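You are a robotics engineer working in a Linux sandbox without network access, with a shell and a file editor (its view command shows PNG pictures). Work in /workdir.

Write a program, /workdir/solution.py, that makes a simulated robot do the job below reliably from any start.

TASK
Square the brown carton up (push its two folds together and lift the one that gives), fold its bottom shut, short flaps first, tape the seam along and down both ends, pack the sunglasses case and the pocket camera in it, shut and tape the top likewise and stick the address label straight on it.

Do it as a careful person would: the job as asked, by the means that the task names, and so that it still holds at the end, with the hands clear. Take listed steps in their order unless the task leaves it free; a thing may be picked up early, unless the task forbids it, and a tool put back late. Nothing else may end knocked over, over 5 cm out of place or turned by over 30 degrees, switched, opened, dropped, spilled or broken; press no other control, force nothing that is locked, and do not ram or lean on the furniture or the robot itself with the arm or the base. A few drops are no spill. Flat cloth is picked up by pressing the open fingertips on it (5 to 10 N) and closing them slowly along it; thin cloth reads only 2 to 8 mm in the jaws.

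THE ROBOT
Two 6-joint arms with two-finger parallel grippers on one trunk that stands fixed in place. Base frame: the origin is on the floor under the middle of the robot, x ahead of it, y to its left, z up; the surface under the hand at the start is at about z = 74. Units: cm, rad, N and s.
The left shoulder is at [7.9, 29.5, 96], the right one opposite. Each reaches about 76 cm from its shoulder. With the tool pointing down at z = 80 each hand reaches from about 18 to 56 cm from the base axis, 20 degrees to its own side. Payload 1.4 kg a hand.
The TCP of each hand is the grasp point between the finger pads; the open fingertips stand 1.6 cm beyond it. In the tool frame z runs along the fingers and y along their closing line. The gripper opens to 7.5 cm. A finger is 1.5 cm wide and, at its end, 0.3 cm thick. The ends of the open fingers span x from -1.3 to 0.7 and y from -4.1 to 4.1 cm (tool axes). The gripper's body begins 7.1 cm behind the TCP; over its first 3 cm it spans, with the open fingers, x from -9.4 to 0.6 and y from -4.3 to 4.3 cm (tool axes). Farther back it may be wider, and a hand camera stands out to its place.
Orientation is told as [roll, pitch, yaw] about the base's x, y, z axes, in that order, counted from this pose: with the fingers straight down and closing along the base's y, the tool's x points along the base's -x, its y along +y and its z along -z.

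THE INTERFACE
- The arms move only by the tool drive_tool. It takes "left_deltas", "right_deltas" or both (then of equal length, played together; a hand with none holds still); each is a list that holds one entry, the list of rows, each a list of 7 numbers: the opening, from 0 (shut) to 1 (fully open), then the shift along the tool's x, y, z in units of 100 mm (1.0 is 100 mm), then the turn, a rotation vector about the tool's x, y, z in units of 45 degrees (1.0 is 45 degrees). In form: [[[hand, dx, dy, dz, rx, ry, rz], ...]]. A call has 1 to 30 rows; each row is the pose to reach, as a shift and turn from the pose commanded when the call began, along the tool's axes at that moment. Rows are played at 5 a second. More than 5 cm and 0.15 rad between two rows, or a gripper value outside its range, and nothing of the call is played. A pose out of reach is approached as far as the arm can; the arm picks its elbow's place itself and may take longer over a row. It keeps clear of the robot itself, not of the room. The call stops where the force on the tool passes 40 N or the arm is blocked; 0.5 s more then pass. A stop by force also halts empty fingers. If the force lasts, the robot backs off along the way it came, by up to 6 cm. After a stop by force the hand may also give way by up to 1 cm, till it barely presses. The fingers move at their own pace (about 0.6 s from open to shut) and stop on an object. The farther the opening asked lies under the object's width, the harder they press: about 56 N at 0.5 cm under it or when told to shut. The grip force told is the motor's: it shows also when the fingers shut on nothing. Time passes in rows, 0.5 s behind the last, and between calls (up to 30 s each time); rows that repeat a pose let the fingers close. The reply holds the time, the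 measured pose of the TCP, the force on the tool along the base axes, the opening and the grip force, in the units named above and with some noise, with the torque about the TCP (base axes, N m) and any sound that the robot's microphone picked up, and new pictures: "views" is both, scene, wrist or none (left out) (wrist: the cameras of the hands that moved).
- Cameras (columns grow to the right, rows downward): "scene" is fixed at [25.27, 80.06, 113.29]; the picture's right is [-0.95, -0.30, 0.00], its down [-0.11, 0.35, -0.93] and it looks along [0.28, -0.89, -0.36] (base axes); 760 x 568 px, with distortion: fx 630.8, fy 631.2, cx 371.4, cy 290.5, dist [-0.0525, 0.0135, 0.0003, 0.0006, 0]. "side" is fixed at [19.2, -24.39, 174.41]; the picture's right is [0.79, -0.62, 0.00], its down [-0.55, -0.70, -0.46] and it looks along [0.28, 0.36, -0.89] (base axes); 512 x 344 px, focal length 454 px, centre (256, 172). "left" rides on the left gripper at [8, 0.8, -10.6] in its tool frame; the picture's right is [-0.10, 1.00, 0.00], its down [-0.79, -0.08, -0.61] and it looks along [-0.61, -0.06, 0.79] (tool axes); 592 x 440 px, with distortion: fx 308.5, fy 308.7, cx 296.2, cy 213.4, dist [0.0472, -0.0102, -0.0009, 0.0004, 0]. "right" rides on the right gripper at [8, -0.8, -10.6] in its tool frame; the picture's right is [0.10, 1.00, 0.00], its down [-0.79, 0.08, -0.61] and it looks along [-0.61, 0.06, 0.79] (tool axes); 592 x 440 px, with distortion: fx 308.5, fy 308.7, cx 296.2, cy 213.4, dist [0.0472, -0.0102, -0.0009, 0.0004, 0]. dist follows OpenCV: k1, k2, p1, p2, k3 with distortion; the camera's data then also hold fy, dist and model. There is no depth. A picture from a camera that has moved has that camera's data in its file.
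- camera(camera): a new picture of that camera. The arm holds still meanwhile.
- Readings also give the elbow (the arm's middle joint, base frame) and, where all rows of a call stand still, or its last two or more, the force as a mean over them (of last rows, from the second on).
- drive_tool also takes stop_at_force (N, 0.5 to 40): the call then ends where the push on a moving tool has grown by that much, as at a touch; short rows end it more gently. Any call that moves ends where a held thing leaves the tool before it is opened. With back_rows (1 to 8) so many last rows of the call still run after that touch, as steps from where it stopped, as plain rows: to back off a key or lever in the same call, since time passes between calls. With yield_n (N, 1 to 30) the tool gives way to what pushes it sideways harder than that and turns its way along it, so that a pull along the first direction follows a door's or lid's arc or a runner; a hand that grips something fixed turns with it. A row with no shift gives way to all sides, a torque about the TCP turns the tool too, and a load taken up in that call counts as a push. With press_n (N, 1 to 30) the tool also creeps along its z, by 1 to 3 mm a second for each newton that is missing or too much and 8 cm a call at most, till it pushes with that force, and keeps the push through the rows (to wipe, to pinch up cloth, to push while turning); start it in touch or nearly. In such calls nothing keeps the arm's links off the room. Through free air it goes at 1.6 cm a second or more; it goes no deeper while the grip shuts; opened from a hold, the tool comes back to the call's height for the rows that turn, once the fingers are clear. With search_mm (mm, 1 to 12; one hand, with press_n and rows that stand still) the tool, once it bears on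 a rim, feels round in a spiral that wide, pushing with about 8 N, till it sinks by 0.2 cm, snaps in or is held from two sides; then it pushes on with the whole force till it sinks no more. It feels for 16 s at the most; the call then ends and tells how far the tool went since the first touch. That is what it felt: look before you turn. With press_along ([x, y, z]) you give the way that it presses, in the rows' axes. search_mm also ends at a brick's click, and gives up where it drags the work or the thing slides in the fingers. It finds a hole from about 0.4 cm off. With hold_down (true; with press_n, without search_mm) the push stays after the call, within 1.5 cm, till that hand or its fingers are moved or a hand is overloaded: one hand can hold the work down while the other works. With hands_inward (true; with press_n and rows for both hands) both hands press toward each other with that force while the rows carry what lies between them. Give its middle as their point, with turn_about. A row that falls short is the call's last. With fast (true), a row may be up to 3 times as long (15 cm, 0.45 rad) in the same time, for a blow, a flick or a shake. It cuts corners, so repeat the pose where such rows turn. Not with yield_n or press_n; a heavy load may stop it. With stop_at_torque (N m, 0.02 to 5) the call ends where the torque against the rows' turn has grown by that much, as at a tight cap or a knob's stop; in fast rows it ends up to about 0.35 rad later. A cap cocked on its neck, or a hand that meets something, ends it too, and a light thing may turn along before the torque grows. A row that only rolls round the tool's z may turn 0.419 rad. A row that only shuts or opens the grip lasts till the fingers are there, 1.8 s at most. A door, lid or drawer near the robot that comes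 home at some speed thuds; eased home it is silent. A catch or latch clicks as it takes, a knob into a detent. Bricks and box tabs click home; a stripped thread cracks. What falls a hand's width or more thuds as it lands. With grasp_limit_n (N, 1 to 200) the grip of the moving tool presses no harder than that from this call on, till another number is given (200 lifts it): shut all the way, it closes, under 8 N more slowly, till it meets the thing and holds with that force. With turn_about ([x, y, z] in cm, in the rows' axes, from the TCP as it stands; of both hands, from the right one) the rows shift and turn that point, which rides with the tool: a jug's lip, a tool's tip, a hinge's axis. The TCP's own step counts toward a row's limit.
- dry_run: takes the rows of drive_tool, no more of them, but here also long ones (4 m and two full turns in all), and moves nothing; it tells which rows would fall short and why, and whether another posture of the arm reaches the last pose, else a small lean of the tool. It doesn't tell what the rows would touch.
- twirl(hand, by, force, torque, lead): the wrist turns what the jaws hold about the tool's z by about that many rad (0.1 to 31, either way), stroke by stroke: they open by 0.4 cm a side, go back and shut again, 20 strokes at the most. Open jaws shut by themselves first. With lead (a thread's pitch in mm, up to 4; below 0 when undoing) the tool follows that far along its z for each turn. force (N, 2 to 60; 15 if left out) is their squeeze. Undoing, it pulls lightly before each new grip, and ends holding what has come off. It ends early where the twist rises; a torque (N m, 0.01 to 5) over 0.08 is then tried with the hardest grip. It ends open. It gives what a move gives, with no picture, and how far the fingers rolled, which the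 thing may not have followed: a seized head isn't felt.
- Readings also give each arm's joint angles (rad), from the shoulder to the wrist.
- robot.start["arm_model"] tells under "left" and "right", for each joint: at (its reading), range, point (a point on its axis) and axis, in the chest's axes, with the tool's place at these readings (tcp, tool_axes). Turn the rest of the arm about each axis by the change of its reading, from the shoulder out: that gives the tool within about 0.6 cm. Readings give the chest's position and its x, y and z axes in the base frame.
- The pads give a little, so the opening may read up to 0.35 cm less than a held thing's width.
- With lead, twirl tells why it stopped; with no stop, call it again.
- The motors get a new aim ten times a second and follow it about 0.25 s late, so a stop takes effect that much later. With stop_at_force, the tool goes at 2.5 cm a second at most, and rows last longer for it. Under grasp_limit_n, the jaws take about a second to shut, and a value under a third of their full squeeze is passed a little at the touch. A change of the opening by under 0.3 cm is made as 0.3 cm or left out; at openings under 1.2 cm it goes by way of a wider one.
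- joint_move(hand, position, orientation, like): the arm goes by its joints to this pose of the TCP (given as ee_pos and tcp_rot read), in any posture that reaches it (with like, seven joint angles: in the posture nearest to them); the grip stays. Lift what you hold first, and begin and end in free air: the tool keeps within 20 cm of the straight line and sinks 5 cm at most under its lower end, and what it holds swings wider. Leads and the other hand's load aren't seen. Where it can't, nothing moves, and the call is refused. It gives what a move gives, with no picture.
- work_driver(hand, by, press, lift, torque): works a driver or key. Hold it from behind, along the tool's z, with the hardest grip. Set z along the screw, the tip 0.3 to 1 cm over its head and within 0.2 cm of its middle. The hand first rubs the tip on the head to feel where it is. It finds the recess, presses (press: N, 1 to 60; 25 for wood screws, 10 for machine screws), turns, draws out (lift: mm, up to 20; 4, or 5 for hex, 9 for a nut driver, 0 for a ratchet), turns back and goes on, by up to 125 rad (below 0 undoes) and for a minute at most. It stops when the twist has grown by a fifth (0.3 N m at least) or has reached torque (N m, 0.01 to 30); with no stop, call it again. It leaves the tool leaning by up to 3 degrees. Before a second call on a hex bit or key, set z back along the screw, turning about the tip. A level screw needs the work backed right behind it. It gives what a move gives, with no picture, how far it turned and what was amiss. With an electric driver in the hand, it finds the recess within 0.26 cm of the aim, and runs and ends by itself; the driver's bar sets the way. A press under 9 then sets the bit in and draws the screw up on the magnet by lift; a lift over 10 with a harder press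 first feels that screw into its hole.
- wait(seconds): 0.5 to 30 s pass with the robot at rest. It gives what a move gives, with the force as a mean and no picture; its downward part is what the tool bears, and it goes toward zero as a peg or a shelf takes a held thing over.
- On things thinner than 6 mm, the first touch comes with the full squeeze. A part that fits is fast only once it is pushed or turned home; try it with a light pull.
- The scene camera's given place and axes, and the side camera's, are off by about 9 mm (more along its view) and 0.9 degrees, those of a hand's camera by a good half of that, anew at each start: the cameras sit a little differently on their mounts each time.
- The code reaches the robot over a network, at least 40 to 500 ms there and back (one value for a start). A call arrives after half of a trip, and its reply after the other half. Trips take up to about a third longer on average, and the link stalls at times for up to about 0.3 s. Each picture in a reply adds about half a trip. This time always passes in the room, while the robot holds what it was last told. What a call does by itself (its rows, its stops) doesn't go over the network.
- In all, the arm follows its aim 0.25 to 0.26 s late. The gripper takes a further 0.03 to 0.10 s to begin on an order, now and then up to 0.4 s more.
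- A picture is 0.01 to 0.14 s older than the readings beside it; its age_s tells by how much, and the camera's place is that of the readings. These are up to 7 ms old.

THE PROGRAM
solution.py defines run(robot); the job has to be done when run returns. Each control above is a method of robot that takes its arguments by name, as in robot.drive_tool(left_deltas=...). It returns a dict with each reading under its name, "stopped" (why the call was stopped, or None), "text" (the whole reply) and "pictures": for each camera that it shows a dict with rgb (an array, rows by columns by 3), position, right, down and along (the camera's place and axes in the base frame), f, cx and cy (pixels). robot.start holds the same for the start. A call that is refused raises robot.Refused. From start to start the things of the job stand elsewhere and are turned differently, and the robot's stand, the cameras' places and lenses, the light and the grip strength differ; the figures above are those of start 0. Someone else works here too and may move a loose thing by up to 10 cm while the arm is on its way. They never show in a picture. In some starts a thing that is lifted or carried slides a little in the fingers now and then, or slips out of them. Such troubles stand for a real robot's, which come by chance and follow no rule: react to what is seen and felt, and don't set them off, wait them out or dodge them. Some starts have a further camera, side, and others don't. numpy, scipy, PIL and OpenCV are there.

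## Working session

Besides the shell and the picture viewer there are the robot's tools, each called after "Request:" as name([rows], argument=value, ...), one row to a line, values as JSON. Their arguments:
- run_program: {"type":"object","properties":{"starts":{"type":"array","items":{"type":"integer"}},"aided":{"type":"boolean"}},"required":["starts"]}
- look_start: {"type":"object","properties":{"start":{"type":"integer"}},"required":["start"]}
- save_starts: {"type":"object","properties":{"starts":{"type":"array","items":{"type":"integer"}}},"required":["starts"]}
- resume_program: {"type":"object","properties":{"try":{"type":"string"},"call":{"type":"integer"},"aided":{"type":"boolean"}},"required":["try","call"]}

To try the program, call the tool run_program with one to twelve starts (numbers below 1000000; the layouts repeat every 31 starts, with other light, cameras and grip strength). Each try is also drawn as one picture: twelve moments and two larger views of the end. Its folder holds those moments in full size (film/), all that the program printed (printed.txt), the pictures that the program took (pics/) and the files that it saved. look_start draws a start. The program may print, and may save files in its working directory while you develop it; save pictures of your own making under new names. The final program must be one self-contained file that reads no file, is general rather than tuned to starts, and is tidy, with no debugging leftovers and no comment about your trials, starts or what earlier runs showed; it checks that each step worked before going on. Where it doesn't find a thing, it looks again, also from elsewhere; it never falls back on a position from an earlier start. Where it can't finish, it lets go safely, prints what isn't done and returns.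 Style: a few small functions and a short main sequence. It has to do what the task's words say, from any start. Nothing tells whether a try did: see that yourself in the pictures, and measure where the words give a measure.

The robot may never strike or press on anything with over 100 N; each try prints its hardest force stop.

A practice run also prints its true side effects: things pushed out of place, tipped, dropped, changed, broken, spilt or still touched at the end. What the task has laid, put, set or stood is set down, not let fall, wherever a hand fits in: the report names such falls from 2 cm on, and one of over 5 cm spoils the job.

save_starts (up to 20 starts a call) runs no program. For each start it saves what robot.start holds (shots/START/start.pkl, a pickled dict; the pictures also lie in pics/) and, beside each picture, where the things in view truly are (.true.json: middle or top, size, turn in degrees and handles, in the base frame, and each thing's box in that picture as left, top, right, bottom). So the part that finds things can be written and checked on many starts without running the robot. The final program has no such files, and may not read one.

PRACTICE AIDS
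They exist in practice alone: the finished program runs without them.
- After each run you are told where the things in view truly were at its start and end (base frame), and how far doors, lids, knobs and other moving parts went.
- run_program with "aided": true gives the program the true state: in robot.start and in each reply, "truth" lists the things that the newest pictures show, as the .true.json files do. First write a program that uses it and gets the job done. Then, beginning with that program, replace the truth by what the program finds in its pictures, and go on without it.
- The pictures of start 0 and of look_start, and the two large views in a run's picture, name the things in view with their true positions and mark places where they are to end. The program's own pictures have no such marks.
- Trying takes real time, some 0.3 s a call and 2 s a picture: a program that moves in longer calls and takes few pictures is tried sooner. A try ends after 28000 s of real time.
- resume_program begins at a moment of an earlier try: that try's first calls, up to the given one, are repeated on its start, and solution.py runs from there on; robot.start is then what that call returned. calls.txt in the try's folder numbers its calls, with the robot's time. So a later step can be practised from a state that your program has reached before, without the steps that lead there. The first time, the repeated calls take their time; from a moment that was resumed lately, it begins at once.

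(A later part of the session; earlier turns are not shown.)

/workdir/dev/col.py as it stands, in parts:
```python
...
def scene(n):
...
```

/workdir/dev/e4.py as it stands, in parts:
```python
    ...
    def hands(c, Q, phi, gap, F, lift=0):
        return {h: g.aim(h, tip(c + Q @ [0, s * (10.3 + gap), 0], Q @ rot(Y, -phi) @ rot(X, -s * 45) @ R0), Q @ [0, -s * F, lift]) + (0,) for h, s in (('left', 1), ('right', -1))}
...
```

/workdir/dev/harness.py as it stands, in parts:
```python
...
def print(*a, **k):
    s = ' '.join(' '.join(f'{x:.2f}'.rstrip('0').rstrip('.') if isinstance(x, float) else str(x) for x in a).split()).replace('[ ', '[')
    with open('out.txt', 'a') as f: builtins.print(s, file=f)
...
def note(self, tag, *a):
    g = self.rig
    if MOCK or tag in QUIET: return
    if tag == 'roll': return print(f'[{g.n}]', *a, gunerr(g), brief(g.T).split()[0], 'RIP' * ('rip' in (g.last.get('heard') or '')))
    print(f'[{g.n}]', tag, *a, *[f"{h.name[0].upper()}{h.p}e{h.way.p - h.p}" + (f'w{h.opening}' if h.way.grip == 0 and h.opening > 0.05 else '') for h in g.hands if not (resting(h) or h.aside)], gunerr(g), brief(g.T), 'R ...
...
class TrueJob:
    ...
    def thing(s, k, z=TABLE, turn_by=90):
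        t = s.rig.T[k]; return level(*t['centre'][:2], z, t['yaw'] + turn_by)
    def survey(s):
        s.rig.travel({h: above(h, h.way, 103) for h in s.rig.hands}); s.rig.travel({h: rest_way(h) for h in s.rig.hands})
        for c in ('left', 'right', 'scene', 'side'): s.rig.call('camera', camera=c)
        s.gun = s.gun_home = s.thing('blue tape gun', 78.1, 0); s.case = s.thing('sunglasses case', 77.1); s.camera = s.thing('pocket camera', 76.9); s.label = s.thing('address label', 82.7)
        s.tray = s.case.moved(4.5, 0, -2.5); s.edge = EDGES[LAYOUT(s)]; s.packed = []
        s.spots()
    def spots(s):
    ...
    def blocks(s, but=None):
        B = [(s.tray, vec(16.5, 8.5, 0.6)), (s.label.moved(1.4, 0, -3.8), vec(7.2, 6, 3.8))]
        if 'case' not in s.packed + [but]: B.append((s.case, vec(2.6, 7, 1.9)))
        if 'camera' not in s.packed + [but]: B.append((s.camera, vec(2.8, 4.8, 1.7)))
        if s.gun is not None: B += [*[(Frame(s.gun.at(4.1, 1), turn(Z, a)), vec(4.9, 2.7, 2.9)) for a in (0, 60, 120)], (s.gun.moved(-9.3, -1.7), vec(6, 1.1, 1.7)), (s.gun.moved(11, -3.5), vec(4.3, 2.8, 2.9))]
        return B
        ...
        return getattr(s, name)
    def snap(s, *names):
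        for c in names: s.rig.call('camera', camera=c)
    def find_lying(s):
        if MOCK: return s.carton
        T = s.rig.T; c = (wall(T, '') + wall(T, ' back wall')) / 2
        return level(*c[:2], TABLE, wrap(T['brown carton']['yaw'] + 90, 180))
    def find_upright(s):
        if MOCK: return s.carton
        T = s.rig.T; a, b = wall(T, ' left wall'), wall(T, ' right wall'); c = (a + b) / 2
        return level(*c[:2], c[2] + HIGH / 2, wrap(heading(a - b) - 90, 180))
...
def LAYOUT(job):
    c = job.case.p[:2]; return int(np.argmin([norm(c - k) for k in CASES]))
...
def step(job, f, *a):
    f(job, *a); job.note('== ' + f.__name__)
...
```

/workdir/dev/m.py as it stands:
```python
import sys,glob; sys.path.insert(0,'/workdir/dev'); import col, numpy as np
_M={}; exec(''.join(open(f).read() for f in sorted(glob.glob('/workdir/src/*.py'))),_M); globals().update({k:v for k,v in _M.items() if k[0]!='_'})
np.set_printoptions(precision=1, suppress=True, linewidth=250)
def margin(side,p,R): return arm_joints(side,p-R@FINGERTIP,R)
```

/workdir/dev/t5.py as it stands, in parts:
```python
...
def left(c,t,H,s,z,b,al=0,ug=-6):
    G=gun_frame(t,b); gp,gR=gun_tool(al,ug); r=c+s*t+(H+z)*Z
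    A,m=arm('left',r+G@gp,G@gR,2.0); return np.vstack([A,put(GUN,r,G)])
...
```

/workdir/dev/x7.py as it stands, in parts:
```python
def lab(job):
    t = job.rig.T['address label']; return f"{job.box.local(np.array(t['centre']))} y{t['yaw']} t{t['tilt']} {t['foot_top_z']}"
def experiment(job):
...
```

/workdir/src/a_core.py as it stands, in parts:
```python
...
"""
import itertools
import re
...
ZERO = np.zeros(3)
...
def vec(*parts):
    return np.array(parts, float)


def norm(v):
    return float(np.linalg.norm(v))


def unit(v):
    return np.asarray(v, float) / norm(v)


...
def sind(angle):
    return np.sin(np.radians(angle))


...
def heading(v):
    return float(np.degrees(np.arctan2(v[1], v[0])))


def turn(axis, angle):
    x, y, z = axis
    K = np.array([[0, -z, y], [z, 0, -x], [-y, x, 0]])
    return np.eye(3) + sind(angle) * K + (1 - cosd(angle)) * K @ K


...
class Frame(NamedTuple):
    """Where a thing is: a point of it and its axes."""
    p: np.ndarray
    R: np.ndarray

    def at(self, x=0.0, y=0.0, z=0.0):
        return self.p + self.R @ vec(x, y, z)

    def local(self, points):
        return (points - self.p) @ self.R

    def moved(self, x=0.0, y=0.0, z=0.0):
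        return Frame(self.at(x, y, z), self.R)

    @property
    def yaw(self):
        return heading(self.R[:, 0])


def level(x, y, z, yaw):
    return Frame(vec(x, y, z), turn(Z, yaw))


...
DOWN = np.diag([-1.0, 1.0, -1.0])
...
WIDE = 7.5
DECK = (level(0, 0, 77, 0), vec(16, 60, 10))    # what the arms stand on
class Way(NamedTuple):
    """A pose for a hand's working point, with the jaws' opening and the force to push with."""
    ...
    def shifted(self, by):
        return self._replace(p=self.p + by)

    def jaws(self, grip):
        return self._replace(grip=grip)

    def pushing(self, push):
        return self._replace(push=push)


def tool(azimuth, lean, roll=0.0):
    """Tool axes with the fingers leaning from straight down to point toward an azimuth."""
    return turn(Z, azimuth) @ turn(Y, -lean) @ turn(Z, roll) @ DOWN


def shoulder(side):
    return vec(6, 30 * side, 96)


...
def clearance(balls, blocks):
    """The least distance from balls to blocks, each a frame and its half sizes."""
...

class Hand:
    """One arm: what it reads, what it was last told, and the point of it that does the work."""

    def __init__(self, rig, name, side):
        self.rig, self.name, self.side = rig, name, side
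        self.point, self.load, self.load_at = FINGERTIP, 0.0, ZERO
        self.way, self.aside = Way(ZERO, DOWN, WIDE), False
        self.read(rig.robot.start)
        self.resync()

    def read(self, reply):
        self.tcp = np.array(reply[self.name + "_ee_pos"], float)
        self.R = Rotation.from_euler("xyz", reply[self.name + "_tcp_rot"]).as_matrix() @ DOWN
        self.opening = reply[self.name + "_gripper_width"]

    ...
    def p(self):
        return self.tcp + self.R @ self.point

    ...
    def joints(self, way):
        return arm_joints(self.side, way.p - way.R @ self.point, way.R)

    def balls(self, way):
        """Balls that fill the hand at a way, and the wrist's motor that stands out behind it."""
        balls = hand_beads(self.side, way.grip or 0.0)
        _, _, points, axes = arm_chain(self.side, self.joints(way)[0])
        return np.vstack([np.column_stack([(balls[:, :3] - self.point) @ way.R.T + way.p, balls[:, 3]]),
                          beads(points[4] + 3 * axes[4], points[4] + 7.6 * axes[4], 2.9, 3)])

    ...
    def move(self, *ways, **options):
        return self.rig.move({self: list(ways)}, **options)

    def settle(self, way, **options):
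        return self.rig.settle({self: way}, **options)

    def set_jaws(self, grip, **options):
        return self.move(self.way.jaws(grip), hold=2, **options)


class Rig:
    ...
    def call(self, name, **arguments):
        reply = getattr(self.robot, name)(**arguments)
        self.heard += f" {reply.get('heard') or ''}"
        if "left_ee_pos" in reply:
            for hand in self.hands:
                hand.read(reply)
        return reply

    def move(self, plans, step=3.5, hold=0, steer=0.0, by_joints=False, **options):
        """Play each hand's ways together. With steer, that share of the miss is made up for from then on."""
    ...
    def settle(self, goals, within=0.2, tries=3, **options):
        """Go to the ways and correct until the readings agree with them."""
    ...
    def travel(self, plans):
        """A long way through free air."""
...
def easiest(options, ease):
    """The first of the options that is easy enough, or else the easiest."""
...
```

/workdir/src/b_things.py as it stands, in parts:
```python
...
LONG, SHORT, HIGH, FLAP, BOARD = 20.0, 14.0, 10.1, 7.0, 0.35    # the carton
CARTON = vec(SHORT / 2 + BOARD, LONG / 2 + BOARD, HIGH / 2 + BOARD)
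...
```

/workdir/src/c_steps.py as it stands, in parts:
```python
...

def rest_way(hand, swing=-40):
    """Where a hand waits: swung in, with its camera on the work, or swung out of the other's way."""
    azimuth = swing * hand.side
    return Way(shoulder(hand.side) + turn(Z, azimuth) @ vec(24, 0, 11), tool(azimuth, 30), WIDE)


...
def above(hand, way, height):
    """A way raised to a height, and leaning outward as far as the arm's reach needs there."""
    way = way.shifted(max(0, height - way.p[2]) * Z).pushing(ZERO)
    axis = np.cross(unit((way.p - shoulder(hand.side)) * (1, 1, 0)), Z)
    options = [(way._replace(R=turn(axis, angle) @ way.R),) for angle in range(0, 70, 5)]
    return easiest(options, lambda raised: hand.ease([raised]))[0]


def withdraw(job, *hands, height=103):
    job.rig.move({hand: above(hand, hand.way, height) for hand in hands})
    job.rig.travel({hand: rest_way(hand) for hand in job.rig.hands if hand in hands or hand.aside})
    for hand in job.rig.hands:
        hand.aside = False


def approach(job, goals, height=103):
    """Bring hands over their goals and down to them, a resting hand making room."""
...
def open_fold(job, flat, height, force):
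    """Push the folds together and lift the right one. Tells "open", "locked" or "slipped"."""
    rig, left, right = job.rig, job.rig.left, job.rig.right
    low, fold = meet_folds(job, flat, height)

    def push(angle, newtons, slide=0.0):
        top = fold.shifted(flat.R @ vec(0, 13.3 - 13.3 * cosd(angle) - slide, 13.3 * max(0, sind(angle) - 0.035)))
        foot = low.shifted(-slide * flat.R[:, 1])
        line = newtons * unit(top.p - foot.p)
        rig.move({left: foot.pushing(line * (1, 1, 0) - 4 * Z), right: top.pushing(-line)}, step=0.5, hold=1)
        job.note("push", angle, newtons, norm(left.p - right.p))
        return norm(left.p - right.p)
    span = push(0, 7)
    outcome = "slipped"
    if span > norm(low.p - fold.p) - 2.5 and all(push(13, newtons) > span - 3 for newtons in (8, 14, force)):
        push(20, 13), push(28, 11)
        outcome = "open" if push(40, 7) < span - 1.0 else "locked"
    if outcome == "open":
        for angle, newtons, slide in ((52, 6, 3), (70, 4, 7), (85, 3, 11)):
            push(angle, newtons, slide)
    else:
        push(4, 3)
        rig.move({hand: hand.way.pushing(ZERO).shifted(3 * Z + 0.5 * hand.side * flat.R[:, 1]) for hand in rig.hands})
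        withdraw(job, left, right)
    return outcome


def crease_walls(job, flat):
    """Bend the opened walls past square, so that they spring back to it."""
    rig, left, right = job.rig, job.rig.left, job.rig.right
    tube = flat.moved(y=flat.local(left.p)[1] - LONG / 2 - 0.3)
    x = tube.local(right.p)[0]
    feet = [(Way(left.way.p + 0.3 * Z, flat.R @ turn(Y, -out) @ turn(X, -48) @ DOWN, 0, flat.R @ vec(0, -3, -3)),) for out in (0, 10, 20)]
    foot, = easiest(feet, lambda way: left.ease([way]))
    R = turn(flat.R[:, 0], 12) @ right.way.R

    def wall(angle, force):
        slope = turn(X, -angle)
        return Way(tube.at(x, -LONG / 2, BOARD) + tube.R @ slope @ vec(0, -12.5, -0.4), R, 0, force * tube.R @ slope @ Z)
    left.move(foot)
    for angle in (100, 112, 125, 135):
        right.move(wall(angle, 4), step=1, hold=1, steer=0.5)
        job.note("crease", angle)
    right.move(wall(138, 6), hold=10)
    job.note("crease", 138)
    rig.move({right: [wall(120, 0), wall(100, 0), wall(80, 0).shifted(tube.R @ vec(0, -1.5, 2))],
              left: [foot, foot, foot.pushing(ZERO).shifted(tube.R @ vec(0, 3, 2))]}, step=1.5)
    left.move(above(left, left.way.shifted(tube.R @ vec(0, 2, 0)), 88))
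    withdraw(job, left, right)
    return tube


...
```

View /workdir/tmp/m.jpg

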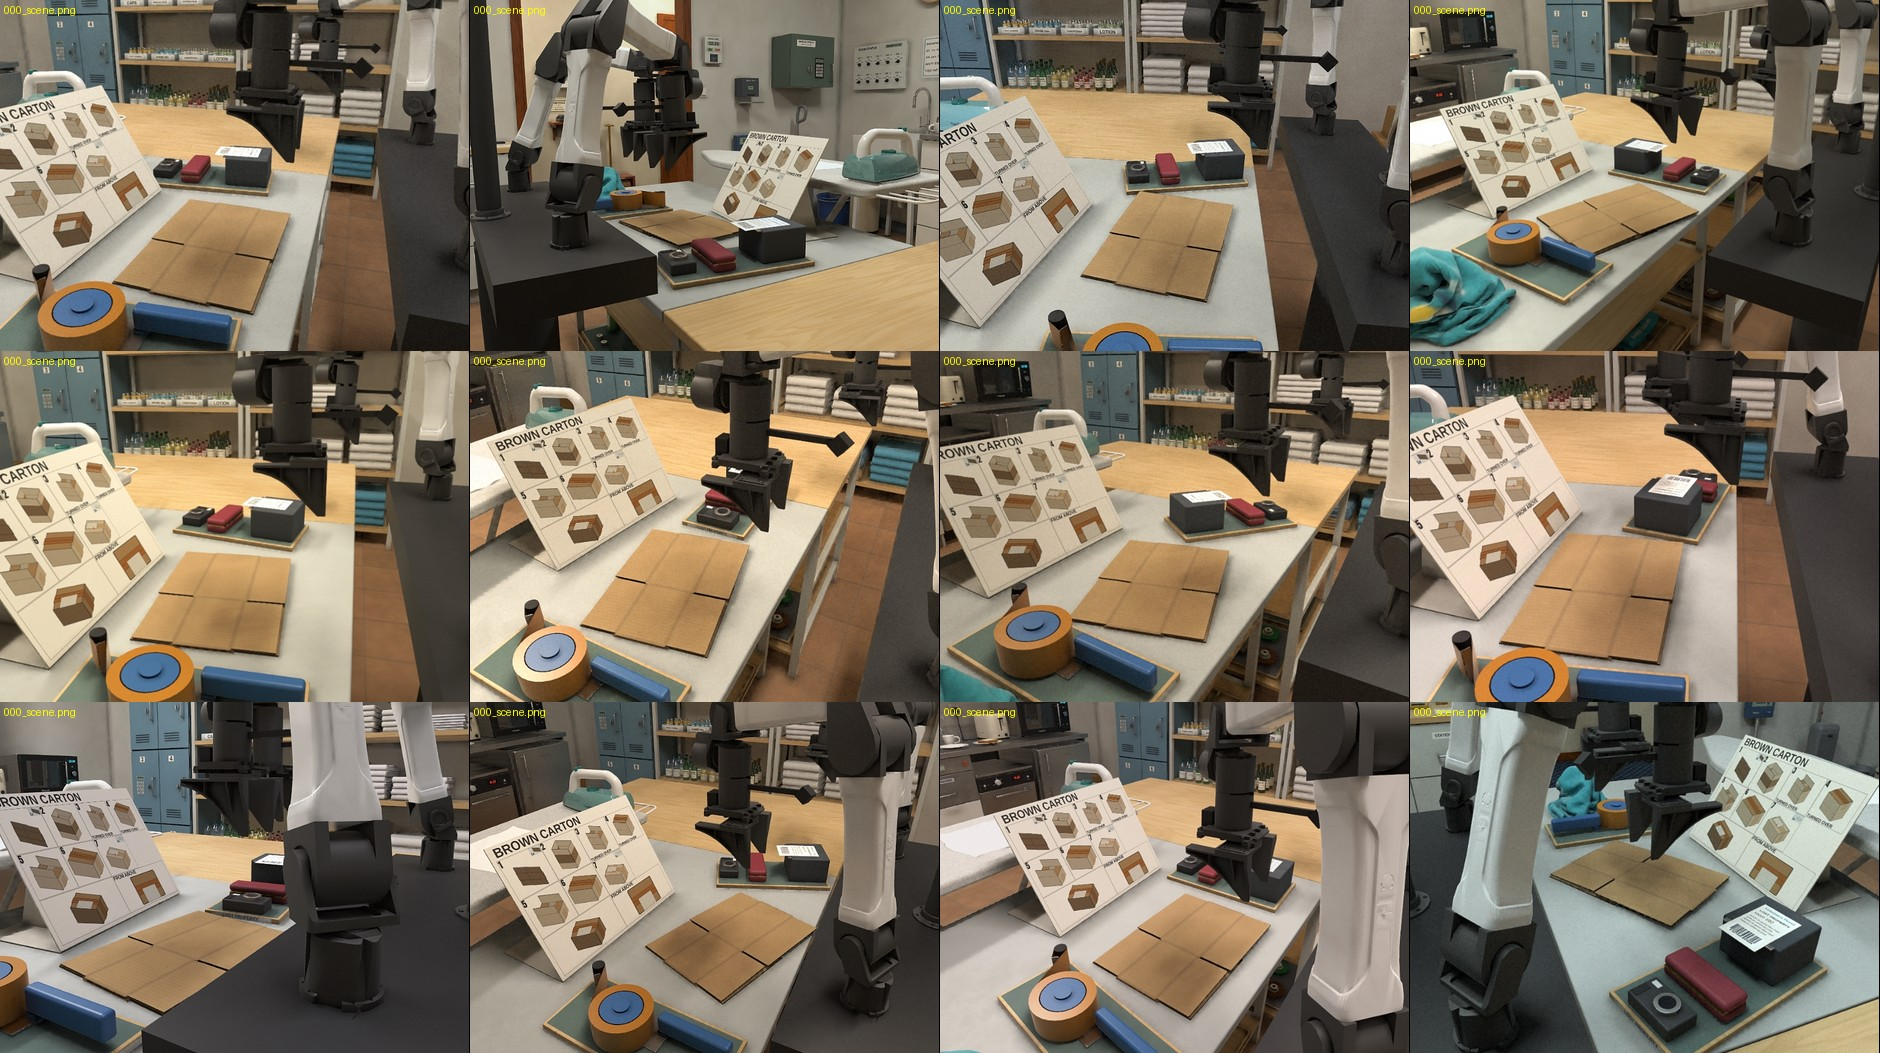

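```bash
cd /workdir; cat > tmp/l2.py <<'E'
exec(open('/workdir/dev/m.py').read())
for lean in (10,15,20,25,30,35):
    o=[]
    for r in (14,18,22,26):
        z=max([z for z in np.arange(90,125,0.5) if margin(1,shoulder(1)+vec(r,0,z-96),tool(0,lean))[1]>5] or [0])
        R=tool(0,lean); c=vec(r,0,z)+R@vec(8,0,-12.2)
        o.append(f"r{r}: z{z} cam({c[0]:.0f},{c[2]:.0f})")
    print(lean,*o)
E
python3 tmp/l2.py; cat shots/3/pics/000_left.json; python3 - <<'E'
import pickle
s=pickle.load(open('/workdir/shots/3/start.pkl','rb')); print(s.keys()); print({k:(v if k!='rgb' else v.shape) for k,v in s['pictures']['left'].items()})
E
```

```text
10 r14: z100.5 cam(4,111) r18: z102.0 cam(8,113) r22: z103.0 cam(12,114) r26: z103.5 cam(16,114)
15 r14: z102.0 cam(3,112) r18: z104.0 cam(7,114) r22: z105.0 cam(11,115) r26: z105.5 cam(15,115)
20 r14: z103.0 cam(2,112) r18: z105.5 cam(6,114) r22: z107.0 cam(10,116) r26: z108.0 cam(14,117)
25 r14: z105.0 cam(2,113) r18: z107.5 cam(6,115) r22: z109.0 cam(10,117) r26: z110.0 cam(14,118)
30 r14: z106.5 cam(1,113) r18: z109.5 cam(5,116) r22: z111.0 cam(9,118) r26: z112.5 cam(13,119)
35 r14: z108.5 cam(0,114) r18: z111.5 cam(4,117) r22: z113.5 cam(8,119) r26: z115.0 cam(12,120)
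{"position": [21.74, 16.21, 107.45], "right": [0.1016, 0.9948, 0.0002], "down": [0.7849, -0.0803, 0.6144], "along": [0.6113, -0.0623, -0.789], "f": 308.5, "cx": 296.2, "cy": 213.4, "fy": 308.7, "dist": [0.0472, -0.0102, -0.0009, 0.0004, 0], "model": "radial", "age_s": 0.038}dict_keys(['stopped', 'text', 'clock', 'left_ee_pos', 'left_tcp_rot', 'left_contact_force', 'left_torque', 'left_gripper_width', 'left_grip_force', 'left_joint angles', 'left_elbow', 'right_ee_pos', 'right_tcp_rot', 'right_contact_force', 'right_torque', 'right_gripper_width', 'right_grip_force', 'right_joint angles', 'right_elbow', 'chest position', 'chest axes', 'pictures', 'arm_model'])
{'position': array([ 21.74,  16.21, 107.45]), 'right': array([1.016e-01, 9.948e-01, 2.000e-04]), 'down': array([ 0.7849, -0.0803,  0.6144]), 'along': array([ 0.6113, -0.0623, -0.789 ]), 'f': 308.5, 'cx': 296.2, 'cy': 213.4, 'fy': 308.7, 'dist': array([ 0.0472, -0.0102, -0.0009,  0.0004,  0.    ]), 'model': 'radial', 'age_s': 0.038, 'rgb': (440, 592, 3)}
```

```bash
cd /workdir; head -32 runs/040*/out.txt | cut -c1-200; cat dev/x1.py; grep -c . runs/039*/out.txt; python3 - <<'E'
exec(open('/workdir/dev/m.py').read())
import pickle
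for n in range(31):
    S=col.scene(n); T=S['T']
    if 'blue tape gun' not in T: continue
    F=Frame(np.r_[S['c'][:2],74],S['Q']); G=level(*T['blue tape gun']['centre'][:2],78.1,T['blue tape gun']['yaw'])
    print(n,F.p[:2],round(F.yaw),'roll',F.local(G.at(4.1,1))[:2],'handle',F.local(G.at(-9,-1.7))[:2],'roller',F.local(G.at(14.2,-5.1))[:2],'case',F.local(np.array(T['sunglasses case']['centre']))[:2],'label',F.local(np.array(T['address label']['centre']))[:2])
E
```

```text
spots [36. 0. 74.] [36. 0. 74.]
[21] push 0 7 33.33 L[42.3 20.5 74.1]e[-0. 0.1 -0. ] R[40.8 -12.8 74.8]e[-0.1 -0.7 -0.2] C[42.9,10.6,74.2]y-94t0 lw=2
[22] push 13 8 33.3 L[42.3 20.5 74.1]e[-0. 0.1 -0. ] R[40.6 -12.6 76.9]e[0.1 -0.5 0.3] C[42.9,10.6,74.8]y-94t3 lw=2
[23] push 13 14 32.94 L[42.3 20.3 74.1]e[0. 0.3 -0.1] R[40.6 -12.5 77. ]e[-0. -0.6 0.2] C[42.9,10.7,74.8]y-94t3 lw=2
[24] push 13 20 32.45 L[42.3 20.1 74.1]e[0. 0.5 -0.1] R[40.6 -12.1 77.1]e[-0. -1. 0.1] C[42.9,10.6,74.2]y-94t0 lw=11
[25] push 20 13 32.69 L[42.3 20.4 74.1]e[0. 0.2 -0. ] R[40.9 -12. 78.5]e[-0.2 -0.6 0.2] C[42.9,10.6,74.2]y-93t0 lw=17
[26] push 28 11 32.51 L[42.3 20.4 74.1]e[-0. 0.2 -0. ] R[40.8 -11.6 79.9]e[-0.1 -0.3 0.5] C[42.9,10.6,74.2]y-94t0 lw=23
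[27] push 40 7 32.08 L[42.3 20.5 74. ]e[0. 0.1 -0. ] R[40.8 -10.5 82.1]e[-0. 0.1 0.6] C[42.9,10.5,74.2]y-94t0 lw=34
[28] push 52 6 32.4 L[42.3 20.4 74. ]e[-0.1 -2.8 -0. ] R[40.4 -10.4 84.1]e[0.3 -1. 0.6] C[42.8,10.4,75.0]y-94t5 lw=31
[29] push 70 4 32.67 L[42.4 18.9 74. ]e[-0.4 -5.3 -0. ] R[40.3 -11.5 85.9]e[0.4 -0.2 0.8] C[42.8,9.1,75.8]y-95t9 lw=28
[30] push 85 3 32.13 L[42.4 16.6 74. ]e[-0.6 -7. -0. ] R[40.3 -12.9 86.6]e[0.4 0.6 0.8] C[42.8,6.7,75.5]y-95t8 lw=35
[30] open L[42.4 16.6 74. ]e[-0.6 -7. -0. ] R[40.3 -12.9 86.6]e[0.4 0.6 0.8] C[42.8,6.7,75.5]y-95t8 lw=35
[31] STOP stopped in row 5 (left hand): the force on the tool passed its limit at 40 N (the readings are from after the stop); the commanded pose is now the measured one []
[32] crease 100 L[42.7 16.5 74.1]e[-0.1 -0.4 -0. ] R[41.1 -1.4 88.3]e[-0.3 -0.5 -1.6] C[42.9,6.1,74.3]y-96t1 lw=99
[33] crease 112 L[42.8 16.9 74.1]e[-0.3 -0.7 -0. ] R[41.3 1.2 86.5]e[-0.3 -0.6 -0.4] C[42.7,3.1,75.0]y-96t5 lw=127
[34] crease 125 L[42.8 16.9 74.1]e[-0.3 -0.8 -0. ] R[41.3 1.8 85.5]e[-0.2 1.4 -0.7] C[42.6,2.3,75.3]y-96t7 lw=135
[35] crease 135 L[42.9 17.2 74. ]e[-0.3 -1.1 0. ] R[41.4 2.2 85.4]e[-0.2 2.6 -1.9] C[42.8,2.6,75.3]y-96t7 lw=135
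[36] crease 138 L[42.9 17.3 74.1]e[-0.3 -1.1 0. ] R[41.4 2.4 85.3]e[-0.1 3. -2.3] C[42.8,2.7,75.3]y-96t7 lw=135
[37] STOP stopped in row 5 (left hand): the force on the tool passed its limit at 40 N (the readings are from after the stop); the commanded pose is now the measured one []
[40] == square_up C[43.8,10.2,74.2]y-97t0 lw=90
[43] at flap R[34.7 11.2 88.5]e[0.1 0.1 0.1] C[43.8,10.2,74.2]y-97t0 lw=90
[44] pinched R[34.9 11.2 91.9]e[-0.1 0.1 0.2]w0.3 C[42.2,10.5,75.0]y-98t6 bbf=-10 ftf=3 lw=89
[45] upright R[43.1 -0.2 96.7]e[0.1 0.2 0.4]w0.3 C[28.2,1.0,88.3]y-93t91 bbf=-2 ftf=1 lw=87
[50] == stand_up C[28.5,1.0,86.1]y-92t90 bbf=-1 ftf=1 lw=86
[54] pinched right 28 R[34.5 9.7 95.6]e[-0. -0.3 -0.1]w1.43 C[28.4,-0.5,86.1]y-91t90 bbf=-1 ftf=1 lbf=2 lw=86
[55] bent R[34.7 6.5 94.2]e[-0.3 -0.2 -0.9]w0.3 C[28.8,0.0,86.7]y-92t91 bbf=-1 ftf=1 lbf=59 lw=87
[64] pinched left 28 L[34. -10. 95.7]e[0.1 0.2 -0.1]w1.81 C[28.5,0.1,86.1]y-91t90 bbf=-1 ftf=1 lbf=28 lw=86
[65] bent L[34.3 -6.9 93.7]e[-0.2 0.1 -0.4]w0.3 C[28.2,-1.0,86.4]y-87t90 bbf=-1 ftf=1 lbf=28 lw=87
[73] short 20 L[34.6 6.9 96.8]e[0.2 0.8 -0.2] R[35.5 -8.9 96.7]e[0.2 -0.7 -0.2] C[28.1,-1.1,86.1]y-87t90 bbf=-1 ftf=1 lbf=28 lw=88
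[74] short 40 L[34.5 5.6 95.5]e[0.4 0.3 0.2] R[35.3 -7.5 95.8]e[0.3 -0.4 -0.1] C[28.1,-1.1,86.1]y-87t90 bbf=-1 ftf=1 lbf=39 lw=88
[75] short 60 L[34.6 4.4 94.2]e[0.4 0.4 0.1] R[35.5 -6.4 94.6]e[0.1 -0.4 -0.3] C[28.1,-1.1,86.1]y-87t90 bbf=-1 btf=1 ftf=1 lbf=56 lw=88
[76] short 80 L[34.8 3.8 92.7]e[0.2 0.4 -0.1] R[35.7 -5.7 93.2]e[-0.1 -0.4 -0.6] C[28.3,-1.1,86.1]y-87t90 bbf=-1 btf=2 lbf=74 lw=88
def experiment(job):
    job.survey()
    step(job, square_up); step(job, stand_up, job.spot, FLAP); step(job, fold_short_flaps); step(job, drag_to, job.tape_spot); step(job, fold_long_flaps)
7
0 [47.4 25.4] 0 roll [ 7.8 22.6] handle [-5.  18.6] roller [18.5 17.6] case [ 16.8 -39.6] label [  5.1 -40.9]
3 [42.8 20.1] -9 roll [ 3.3 22.7] handle [-9.2 18. ] roller [14.2 18.2] case [  7.2 -40.3] label [ 18.9 -39.3]
4 [48.3 29.8] 6 roll [ 9.8 22.4] handle [-3.5 21.8] roller [18.9 14.8] case [ -4.7 -40.9] label [  7.  -42.7]
6 [51.2 10. ] -8 roll [-6.7 23.3] handle [-18.9  17.9] roller [ 4.5 19.5] case [ -6.4 -41.2] label [  5.2 -38.5]
8 [53.  26.6] -19 roll [-2.1 22.1] handle [-13.7  15.4] roller [ 9.4 19.4] case [  9.7 -37.7] label [ 20.7 -33.5]
9 [47.9 15. ] 5 roll [ 3.2 23.6] handle [-10.   21.4] roller [13.1 17.2] case [  6.5 -42.5] label [ -5.  -39.9]
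14 [51.9 15.9] -1 roll [ 0.7 21.1] handle [-12.5  18.9] roller [10.6 14.7] case [ -1. -34.] label [ 10.8 -34.3]
15 [42.8  9.9] -3 roll [ 5.5 22.9] handle [-7.1 18.6] roller [16.3 18.1] case [  9.2 -42.4] label [ 20.8 -44.7]
20 [46.5 12.5] 12 roll [ 4.5 21.6] handle [-8.9 21.5] roller [13.2 13.7] case [ -7.4 -40.2] label [  4.2 -42.5]
21 [47.8 28. ] 5 roll [ 6.9 20.3] handle [-6.4 19.2] roller [16.2 13. ] case [  2.9 -47.1] label [ 14.1 -50.9]
30 [51.9 10. ] -5 roll [ 2.3 21.6] handle [-10.5  18. ] roller [12.8 16.2] case [  6.7 -38. ] label [ 18.5 -36.5]
```

```bash
cd /workdir; python3 - <<'E'
import re
p='src/c_steps.py'; s=open(p).read()
s=s.replace('''def rest_way(hand, swing=-40):
    """Where a hand waits: swung in, with its camera on the work, or swung out of the other's way."""
    azimuth = swing * hand.side
    return Way(shoulder(hand.side) + turn(Z, azimuth) @ vec(24, 0, 11), tool(azimuth, 30), WIDE)
''','''def rest_way(hand, swing=-40, lean=22):
    """Where a hand waits: swung in, with its camera on the work, or swung out of the other's way."""
    azimuth = swing * hand.side
    return Way(shoulder(hand.side) + turn(Z, azimuth) @ vec(22, 0, 2 + 0.4 * lean), tool(azimuth, lean), WIDE)
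''')
s=s.replace('''        foot = low.shifted(-slide * flat.R[:, 1])
        line = newtons * unit(top.p - foot.p)
        rig.move({left: foot.pushing(line * (1, 1, 0) - 4 * Z), right: top.pushing(-line)}, step=0.5, hold=1)
''','''        foot = low.shifted(flat.R @ vec(0, -slide, min(slide, 1)))
        line = newtons * unit(top.p - foot.p)
        rig.move({left: foot.pushing(line * (1, 1, 0) - (0 if slide else 4) * Z), right: top.pushing(-line)}, step=0.7, hold=1)
''')
s=s.replace('''((52, 6, 3), (70, 4, 7), (85, 3, 11))''','''((52, 6, 0), (70, 4, 0), (88, 3, 0), (88, 3, 1), (88, 3, 10))''')
s=s.replace('''Way(left.way.p + 0.3 * Z, flat.R @ turn(Y, -out) @ turn(X, -48) @ DOWN, 0, flat.R @ vec(0, -3, -3))''','''Way(left.way.p, flat.R @ turn(Y, -out) @ turn(X, -48) @ DOWN, 0, -3 * flat.R[:, 1])''')
s=s.replace('''    right.move(wall(138, 6), hold=10)
''','''    right.move(wall(138, 6))
    rig.call("wait", seconds=20)
''')
open(p,'w').write(s)
p='src/a_core.py'; s=open(p).read()
s=s.replace('''class Hand:
''','''def gap_between(balls, others):
    return (np.linalg.norm(balls[:, None, :3] - others[:, :3], axis=2) - balls[:, 3:] - others[:, 3]).min()


class Hand:
''')
s=s.replace('''    def read(self, reply):
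''','''    @property
    def other(self):
        return self.rig.hands[self.side > 0]

    def read(self, reply):
''')
open(p,'w').write(s)
open('src/f_label.py','w').write('''

# ---------------------------------------------------------------- the label

LABEL_LENGTH, LABEL_WIDTH, PINCHED_AT, OFF_SEAM = 11.4, 7.6, -4.3, 2.3
FREE_LENGTH = LABEL_LENGTH / 2 - PINCHED_AT


def label_pinch(label, turned, roll, pitch, twist=0):
    """The end of a label in the jaws, which come at it from beyond that end or, turned, from its side."""
    return Way(label.at(PINCHED_AT, -2 * sind(turned), 0.1), label.R @ turn(Y, pitch) @ tool(turned, 90 - twist, roll), 0)


def laying_way(goal, height, *pinch):
    """The pinch at a height over the goal, with the label's far end where it is to stick."""
    return label_pinch(goal.moved(FREE_LENGTH - np.sqrt(FREE_LENGTH ** 2 - height ** 2), 0, height), *pinch)


def pressing_way(hand, goal, along, opening, clear_of=None):
    """Both fingertips on the label."""
    def ease(way):
        gap = 1 if clear_of is None else gap_between(hand.balls(way), clear_of) / 2
        return min(gap, hand.ease([way, way.shifted(4 * Z)]))
    azimuths = (0, 180) if opening else range(0, 360, 30)
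    ways = [(Way(goal.at(along), goal.R @ tool(azimuth + aside, lean, -aside), opening),)
            for lean in (15, 30, 45) for aside in (0, 90, -90) for azimuth in azimuths]
    return easiest(ways, ease)[0]


def label_plan(job, label, box):
    """A hand and a pinch that reach both the feeder and the carton, and where the label goes."""
    def taking(hand, turned, roll):
        def ease(pitch, twist):
            way = label_pinch(label, turned, roll, pitch, twist).jaws(3)
            reach = min(hand.joints(w)[1] for w in (way, way.shifted(-3.5 * way.R[:, 2])))
            return min(reach / 8, clearance(hand.balls(way), job.blocks() + [DECK]) / 0.2)
        tilt = easiest(sorted(itertools.product((15, 25, 35), (0, 12, 24, 36)), key=lambda tilt: np.hypot(*tilt)), ease)
        return ease(*tilt), tilt

    def laying(hand, turned, roll):
        def ease(goal, pitch):
            ways = [laying_way(goal, height, turned, roll, pitch) for height in (1.2, 8)]
            return min(hand.joints(ways[1])[1] / 12, hand.ease(ways[:1], [(box.moved(z=-HIGH / 2 - 0.8), CARTON), DECK]))
        goals = [Frame(box.at(x, 0, 0.45), box.R @ turn(Z, yaw)) for yaw in (90, -90) for x in (OFF_SEAM, -OFF_SEAM)]
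        option = easiest([(goal, pitch) for pitch in (25, 35, 15, 45) for goal in goals], ease)
        return ease(*option), option
    pinches = [(hand, turned, roll) for turned in (0, 30, -30, 60, -60, 90, -90) for hand in job.rig.hands[::-1] for roll in (-90, 90)]
    pinch = easiest(pinches, lambda *pinch: min(taking(*pinch)[0], laying(*pinch)[0]))
    job.note("plan", pinch[0].name, *pinch[1:], taking(*pinch), laying(*pinch)[0], laying(*pinch)[1][1])
    return *pinch, taking(*pinch)[1], *laying(*pinch)[1]


def take_label(job, hand, way):
    before = way.shifted(-3.5 * way.R[:, 2]).jaws(3)
    approach(job, {hand: before}, 98)
    hand.settle(before)
    job.snap(hand.name)
    hand.move(way.jaws(3), step=1, hold=1, steer=0.5)
    job.note("at label", job.lab())
    hand.move(way.shifted(0.6 * Z), hold=3, grasp_limit_n=20)
    job.note("pinched", job.lab())
    hand.move(way.shifted(3 * Z), above(hand, way, 100), step=1.5)
    job.note("lifted", job.lab())


def viewing_way(hand, thing, clear_of):
    """A pose whose camera looks at a flat thing as squarely as the arm allows."""
    def way(azimuth, slant, distance):
        R = tool(azimuth, slant - 17)
        return Way(thing.p - distance * tool(azimuth, slant)[:, 2] + R @ vec(-8, 0, 12.2), R, WIDE)
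    options = sorted(itertools.product(range(0, 360, 20), (30, 42, 54), (36, 30)), key=lambda option: tool(*option[:2])[:, 2] @ thing.R[:, 2])
    return way(*easiest(options, lambda *option: min(hand.ease([way(*option)]), gap_between(hand.balls(way(*option)), clear_of) / 5, way(*option).p[2] - 96)))


def lay_label(job, hand, goal, pinch):
    """Line the hanging label up by the other hand's camera, and lower it, far end first."""
    rig, other = job.rig, hand.other
    slope = pinch[2] + 14
    drop = FREE_LENGTH * sind(slope)
    hover = laying_way(goal, drop, *pinch).shifted(3 * Z)
    label = Frame(goal.at(LABEL_LENGTH / 2, 0, 3), goal.R @ turn(Y, slope)).moved(-LABEL_LENGTH / 2)
    rig.travel({hand: above(hand, hover, 100)})
    hand.settle(hover)
    rig.travel({other: viewing_way(other, label, hand.balls(hover))})
    label = job.find_hanging_label(other, label)
    far_end, twist = label.at(LABEL_LENGTH / 2), turn(Z, heading(goal.R[:, 1]) - heading(label.R[:, 1]))
    arm = twist @ (hover.p - far_end)
    job.note("hanging", job.lab(), heading(twist[:, 0]), arm)
    for height in np.linspace(arm[2], 1.2, 5):
        p = goal.at(LABEL_LENGTH / 2, 0, height) + unit(arm * (1, 1, 0)) * np.sqrt(arm @ arm - height ** 2)
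        if height == arm[2]:
            hand.settle(Way(p + 2 * Z, twist @ hover.R))
        hand.move(Way(p, twist @ hover.R), step=1, hold=1, steer=0.5)
        job.note("lay", job.lab())


def dab(hand, way):
    hand.move(way.shifted(2 * Z), hold=1, steer=0.8)
    hand.move(way.pushing(-7 * Z), step=1, hold=3)


def stick_label(job):
    rig, label, box = job.rig, job.find_label(), job.find_upright()
    hand, turned, roll, tilt, goal, pitch = label_plan(job, label, box)
    take_label(job, hand, label_pinch(label, turned, roll, *tilt))
    lay_label(job, hand, goal, (turned, roll, pitch))
    other = hand.other
    way = pressing_way(other, goal, 2.5, 0, hand.balls(hand.way))
    rig.travel({other: above(other, way, 96)})
    dab(other, way)
    job.note("pressed", job.lab())
    hand.set_jaws(1.2)
    hand.move(hand.way.shifted(-4 * unit(hand.way.R[:, 2] * (1, 1, 0))), step=0.7, hold=1)
    job.note("let go", job.lab())
    withdraw(job, hand)
    other.move(way.shifted(3 * Z))
    way = pressing_way(other, goal, 0, 4.8)
    for along in (0, -2.3, -4.6, 2.3, 4.6):
        dab(other, way.shifted(along * goal.R[:, 0]))
        job.note("dab", job.lab())
        other.move(other.way.pushing(ZERO).shifted(2 * Z))
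    withdraw(job, other)
''')
p='dev/harness.py'; s=open(p).read()
s=s.replace('''    def snap(s, *names):''','''    def lab(s):
        t = s.rig.T['address label']; return f"{t['centre']} y{t['yaw']} t{t['tilt']}"
    def find_label(s):
        s.snap('left', 'right')
        if not MOCK: s.label = s.thing('address label', 82.7)
        return s.label
    def find_hanging_label(s, hand, guess):
        s.snap(hand.name)
        if MOCK: return guess
        t = s.rig.T['address label']; return Frame(np.array(t['centre']), turn(Z, t['yaw'] + 90) @ turn(Y, t['tilt']))
    def snap(s, *names):''')
s=s.replace('''        if MOCK: return s.carton
        T = s.rig.T; c =''','''        if MOCK: return s.carton
        s.snap('left', 'right'); T = s.rig.T; c =''')
s=s.replace('''        if MOCK: return s.carton
        T = s.rig.T; a, b =''','''        if MOCK: return s.carton
        s.snap('left', 'right'); T = s.rig.T; a, b =''')
s=s.replace('''        s.rig.travel({h: above(h, h.way, 103) for h in s.rig.hands}); s.rig.travel({h: rest_way(h) for h in s.rig.hands})
        for c in ('left', 'right', 'scene', 'side'): s.rig.call('camera', camera=c)
''','''        s.rig.travel({h: above(h, h.way, 103) for h in s.rig.hands})
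        for swing, lean in ((20, 12), (-10, 12), (-40, 12), (-40, 22)):
            s.rig.travel({h: rest_way(h, swing, lean) for h in s.rig.hands}); s.snap('left', 'right')
        s.snap('scene')
''')
s=s.replace("B = [(s.tray, vec(16.5, 8.5, 0.6)), (s.label.moved(1.4, 0, -3.8), vec(7.2, 6, 3.8))]","B = [(s.tray, vec(16.5, 8.5, 0.6)), (s.label.moved(2.8, 0, -3.8), vec(6, 6, 3.8))] + [(s.label, vec(5.7, 3.8, 0.1))] * (len(s.packed) < 2)")
open(p,'w').write(s)
open('dev/x7.py','w').write('''def experiment(job):
    job.survey(); job.carton = job.tape_spot.moved(z=10.5); job.packed = ['case', 'camera']
    if MOCK: job.note = lambda tag, *a: builtins.print(LAYOUT(job), *a) if tag == 'plan' else None
    step(job, stick_label)
''')
E
dev/mk x7.py; time dev/mock
```

```text
0 right -60 -90 (np.float64(-1.7864890754184586), (35, 36)) -0.14145030481208778 25
1 right 0 -90 (np.float64(1.5761392336936666), (25, 12)) 1.0 25
2 right 0 -90 (np.float64(1.7652104440160628), (15, 12)) 1.0 25
3 right 0 -90 (np.float64(2.4354098596294023), (15, 12)) 1.0 25
12 right 0 90 (np.float64(3.2917161745984798), (15, 0)) 1.0 25
13 right 0 -90 (np.float64(4.041104714881764), (15, 0)) 1.0 25
14 right 0 -90 (np.float64(1.2945715871053967), (15, 0)) 1.0 25
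15 right 0 -90 (np.float64(3.053871590092479), (15, 12)) 1.0 25
16 right 0 -90 (np.float64(2.0128615939694185), (15, 12)) 1.0 25
17 right 0 -90 (np.float64(1.8534289191113302), (15, 0)) 1.0 25
18 right 0 -90 (np.float64(1.53768064074392), (35, 24)) 1.0 25
19 right 0 90 (np.float64(2.168645042191647), (25, 12)) 1.0 25
24 right 30 -90 (np.float64(1.1562912113631985), (35, 36)) 1.0 25
25 right -30 90 (np.float64(0.3766360543119358), (35, 36)) 1.0 25
26 right 0 90 (np.float64(1.7060376188900754), (15, 0)) 1.0 25
27 right 0 90 (np.float64(2.1578361810586593), (15, 0)) 1.0 25
4 right 0 -90 (np.float64(1.5334781783254634), (15, 0)) 1.0 25
5 left 60 90 (np.float64(2.3860099367070173), (15, 0)) 1.0 25
6 right 0 -90 (np.float64(1.5078056071648085), (15, 12)) 1.0 25
7 right 0 -90 (np.float64(3.4158106060825926), (15, 12)) 1.0 25
8 right 0 -90 (np.float64(1.684867487496513), (15, 0)) 1.0 25
9 right -30 90 (np.float64(0.14403964812400893), (35, 36)) 1.0 25
10 right 30 90 (np.float64(1.1622353510587224), (15, 0)) 1.0 25
11 right 30 90 (np.float64(1.380125726598866), (15, 0)) 1.0 25
20 right 0 -90 (np.float64(3.742722520188444), (15, 12)) 1.0 25
21 right 0 -90 (np.float64(2.412858669248159), (15, 0)) 1.0 25
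22 right 0 -90 (np.float64(1.7488306522401142), (35, 36)) 1.0 25
23 left 60 90 (np.float64(0.7852792223449327), (35, 24)) 1.0 25
28 right 0 -90 (np.float64(1.932736210073113), (25, 12)) 1.0 25
29 right 0 -90 (np.float64(1.1416175971258724), (15, 12)) 1.0 25
30 right 0 -90 (np.float64(2.2160188415606923), (15, 0)) 1.0 25
calls 45 seconds 79.2
take_label r.reach 3 0:-14.3@993 26:-2.4@993 9:1.2@994
lay_label r.reach 1 0:-3.7@1031
stick_label r.reach 2 0:-30.9@1051 23:2.3@1057
stick_label arms 11 0:-1.9@1053 9:-0.8@1053 25:-0.8@1053 12:-0.2@1053 7:0.7@1053
stick_label l.reach 8 26:-60.6@1057 14:-59.9@1057 27:-58.0@1057 17:-57.7@1057 11:-56.6@1057
stick_label r.deck 2 9:-0.3@1051 25:-0.3@1051
real	0m12.852s
user	0m23.484s
sys	0m0.419s
```

```bash
cd /workdir; python3 - <<'E'
p='src/f_label.py'; s=open(p).read()
a=s.index('def label_plan'); b=s.index('def take_label')
s=s[:a]+'''def label_plan(job, label, box):
    """The hand and pinch that bend the label least and reach both feeder and carton, and where the label goes."""
    @functools.cache
    def laying(hand, turned, roll):
        def ease(goal, pitch):
            ways = [laying_way(goal, height, turned, roll, pitch) for height in (1.2, 8)]
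            return min(hand.joints(ways[1])[1] / 10, hand.ease(ways[:1], [(box.moved(z=-HIGH / 2 - 0.8), CARTON), DECK]))
        goals = [Frame(box.at(x, 0, 0.45), box.R @ turn(Z, yaw)) for yaw in (90, -90) for x in (OFF_SEAM, -OFF_SEAM)]
        option = easiest([(goal, pitch) for pitch in (25, 35, 15, 45) for goal in goals], ease)
        return ease(*option), *option

    def ease(hand, *pinch):
        way = label_pinch(label, *pinch).jaws(3)
        reach = min(hand.joints(w)[1] for w in (way, way.shifted(-3.5 * way.R[:, 2])))
        return min(reach / 7, clearance(hand.balls(way), job.blocks() + [DECK]) / 0.2, 1.5 * laying(hand, *pinch[:2])[0])

    def bend(option):
        return np.degrees(np.arccos(abs(label_pinch(label, *option[1:]).R[2, 1]))) + abs(option[1]) / 4 + 10 * (option[0].side > 0)
    options = itertools.product(job.rig.hands, range(-90, 91, 30), (-90, 90), (15, 25, 35), (0, 12, 24, 36))
    hand, *pinch = easiest(sorted(options, key=bend), ease)
    job.note("plan", hand.name, *pinch, round(ease(hand, *pinch), 1), laying(hand, *pinch[:2])[2], round(box.local(laying(hand, *pinch[:2])[1].p)[0]), round(laying(hand, *pinch[:2])[1].yaw))
    return hand, pinch, *laying(hand, *pinch[:2])[1:]


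'''+s[b:]
s=s.replace('''    hand, turned, roll, tilt, goal, pitch = label_plan(job, label, box)
    take_label(job, hand, label_pinch(label, turned, roll, *tilt))
    lay_label(job, hand, goal, (turned, roll, pitch))
''','''    hand, pinch, goal, pitch = label_plan(job, label, box)
    take_label(job, hand, label_pinch(label, *pinch))
    lay_label(job, hand, goal, (*pinch[:2], pitch))
''')
a=s.index('def pressing_way'); b=s.index('def label_plan')
s=s[:a]+'''def pressing_way(hand, goal, along, opening, clear_of):
    """The fingertips on the label, side by side across it."""
    def ease(way):
        return min(gap_between(hand.balls(way), clear_of) / 2, hand.ease([way, way.shifted(4 * Z)], [DECK]))
    ways = [(Way(goal.at(along), goal.R @ tool(azimuth, lean, roll), opening),)
            for lean in (10, 25, 40) for roll in (0, 180) + (90, -90) * (not opening) for azimuth in ((0, 180) if opening else range(0, 360, 30))]
    return easiest(ways, ease)[0]


'''+s[b:]
a=s.index('    other = hand.other\n    way = pressing_way')
s=s[:a]+'''    other = hand.other
    way = pressing_way(other, goal, 2.5, 0, hand.balls(hand.way))
    rig.travel({other: above(other, way, 96)})
    dab(other, way)
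    job.note("pressed", job.lab())
    hand.set_jaws(1.2)
    hand.move(hand.way.shifted(-3 * unit(hand.way.R[:, 2] * (1, 1, 0))), step=0.7, hold=1)
    job.note("let go", job.lab())
    withdraw(job, hand)
    for along, across in itertools.product((0, -4.3, 4.3), (-2.4, 0, 2.4)):
        other.move(other.way.pushing(ZERO).shifted(2 * Z))
        dab(other, way._replace(p=goal.at(along, across)))
        job.note("dab", job.lab())
    other.move(other.way.pushing(ZERO).shifted(2 * Z))
    withdraw(job, other)
'''
a=s.index('def pressing_way'); b=s.index('def label_plan')
s=s[:a]+'''def pressing_way(hand, point, clear_of):
    def ease(way):
        return min(gap_between(hand.balls(way), clear_of) / 3, hand.ease([way, way.shifted(4 * Z)], [DECK]))
    outward = heading(point - shoulder(hand.side))
    return easiest([(Way(point, tool(outward + aside, lean), 0),) for lean in (20, 35, 50) for aside in (0, 30, -30, 60, -60)], ease)[0]


'''+s[b:]
s=s.replace("pressing_way(other, goal, 2.5, 0, hand.balls(hand.way))","pressing_way(other, goal.at(2.5), hand.balls(hand.way))")
open(p,'w').write(s)
p='src/a_core.py'; s=open(p).read()
s=s.replace('import itertools','import functools\nimport itertools')
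open(p,'w').write(s)
E
dev/mk x7.py; time dev/mock | sort -n | tr '\n' ';'
```

```text
0 right -60 -90 35 36 -2.0 25 2 48;calls 57 seconds 95.6;lay_label r.reach 1 0:-3.7@1029;stick_label arms 6 0:-1.7@1051 23:-0.5@1051 5:0.6@1051 22:0.6@1051 24:0.6@1051;stick_label r.deck 7 1:0.3@1049 2:0.3@1049 6:0.3@1049 9:0.3@1049 25:0.3@1049;stick_label r.reach 1 0:-23.1@1049;take_label r.reach 3 0:-14.3@991 26:-2.4@991 9:1.2@992;1 right -30 90 15 0 1.5 25 -2 48;2 right -30 90 15 0 1.5 25 -2 48;3 right 0 90 15 0 1.1 25 2 48;4 right 0 -90 15 0 1.5 25 2 48;5 left 60 90 15 0 1.5 25 -2 -132;6 right -30 90 15 0 1.2 25 -2 48;7 right 0 -90 15 0 1.1 25 2 48;8 right 0 -90 15 0 1.5 25 2 48;9 right -30 90 35 36 0.2 25 -2 48;10 right 30 90 15 0 1.3 25 2 48;11 right 30 90 15 0 1.5 25 -2 48;12 right 0 90 15 0 1.5 25 2 48;13 right 0 -90 15 0 1.5 25 2 48;14 right 0 -90 15 0 1.5 25 2 48;15 right 0 90 15 0 1.5 25 2 48;16 right -30 -90 15 0 1.5 25 2 48;17 right 0 -90 15 0 1.5 25 2 48;18 right -30 -90 15 0 1.5 25 2 48;19 right 30 90 15 0 1.5 25 2 48;20 right -30 -90 15 0 1.5 25 2 48;21 right 0 -90 15 0 1.5 25 2 48;22 left 60 90 15 0 1.5 25 -2 -132;23 left 60 90 35 24 0.9 25 -2 -132;24 left 60 90 15 0 1.5 25 -2 -132;25 right -30 90 35 36 0.4 25 -2 48;26 right 0 90 15 0 1.5 25 2 48;27 right 0 90 15 0 1.5 25 2 48;28 right -30 90 15 0 1.5 25 -2 48;29 right -30 90 15 0 1.2 25 -2 48;30 right 0 -90 15 0 1.5 25 2 48;
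real	0m13.260s
user	0m24.322s
sys	0m0.454s
```

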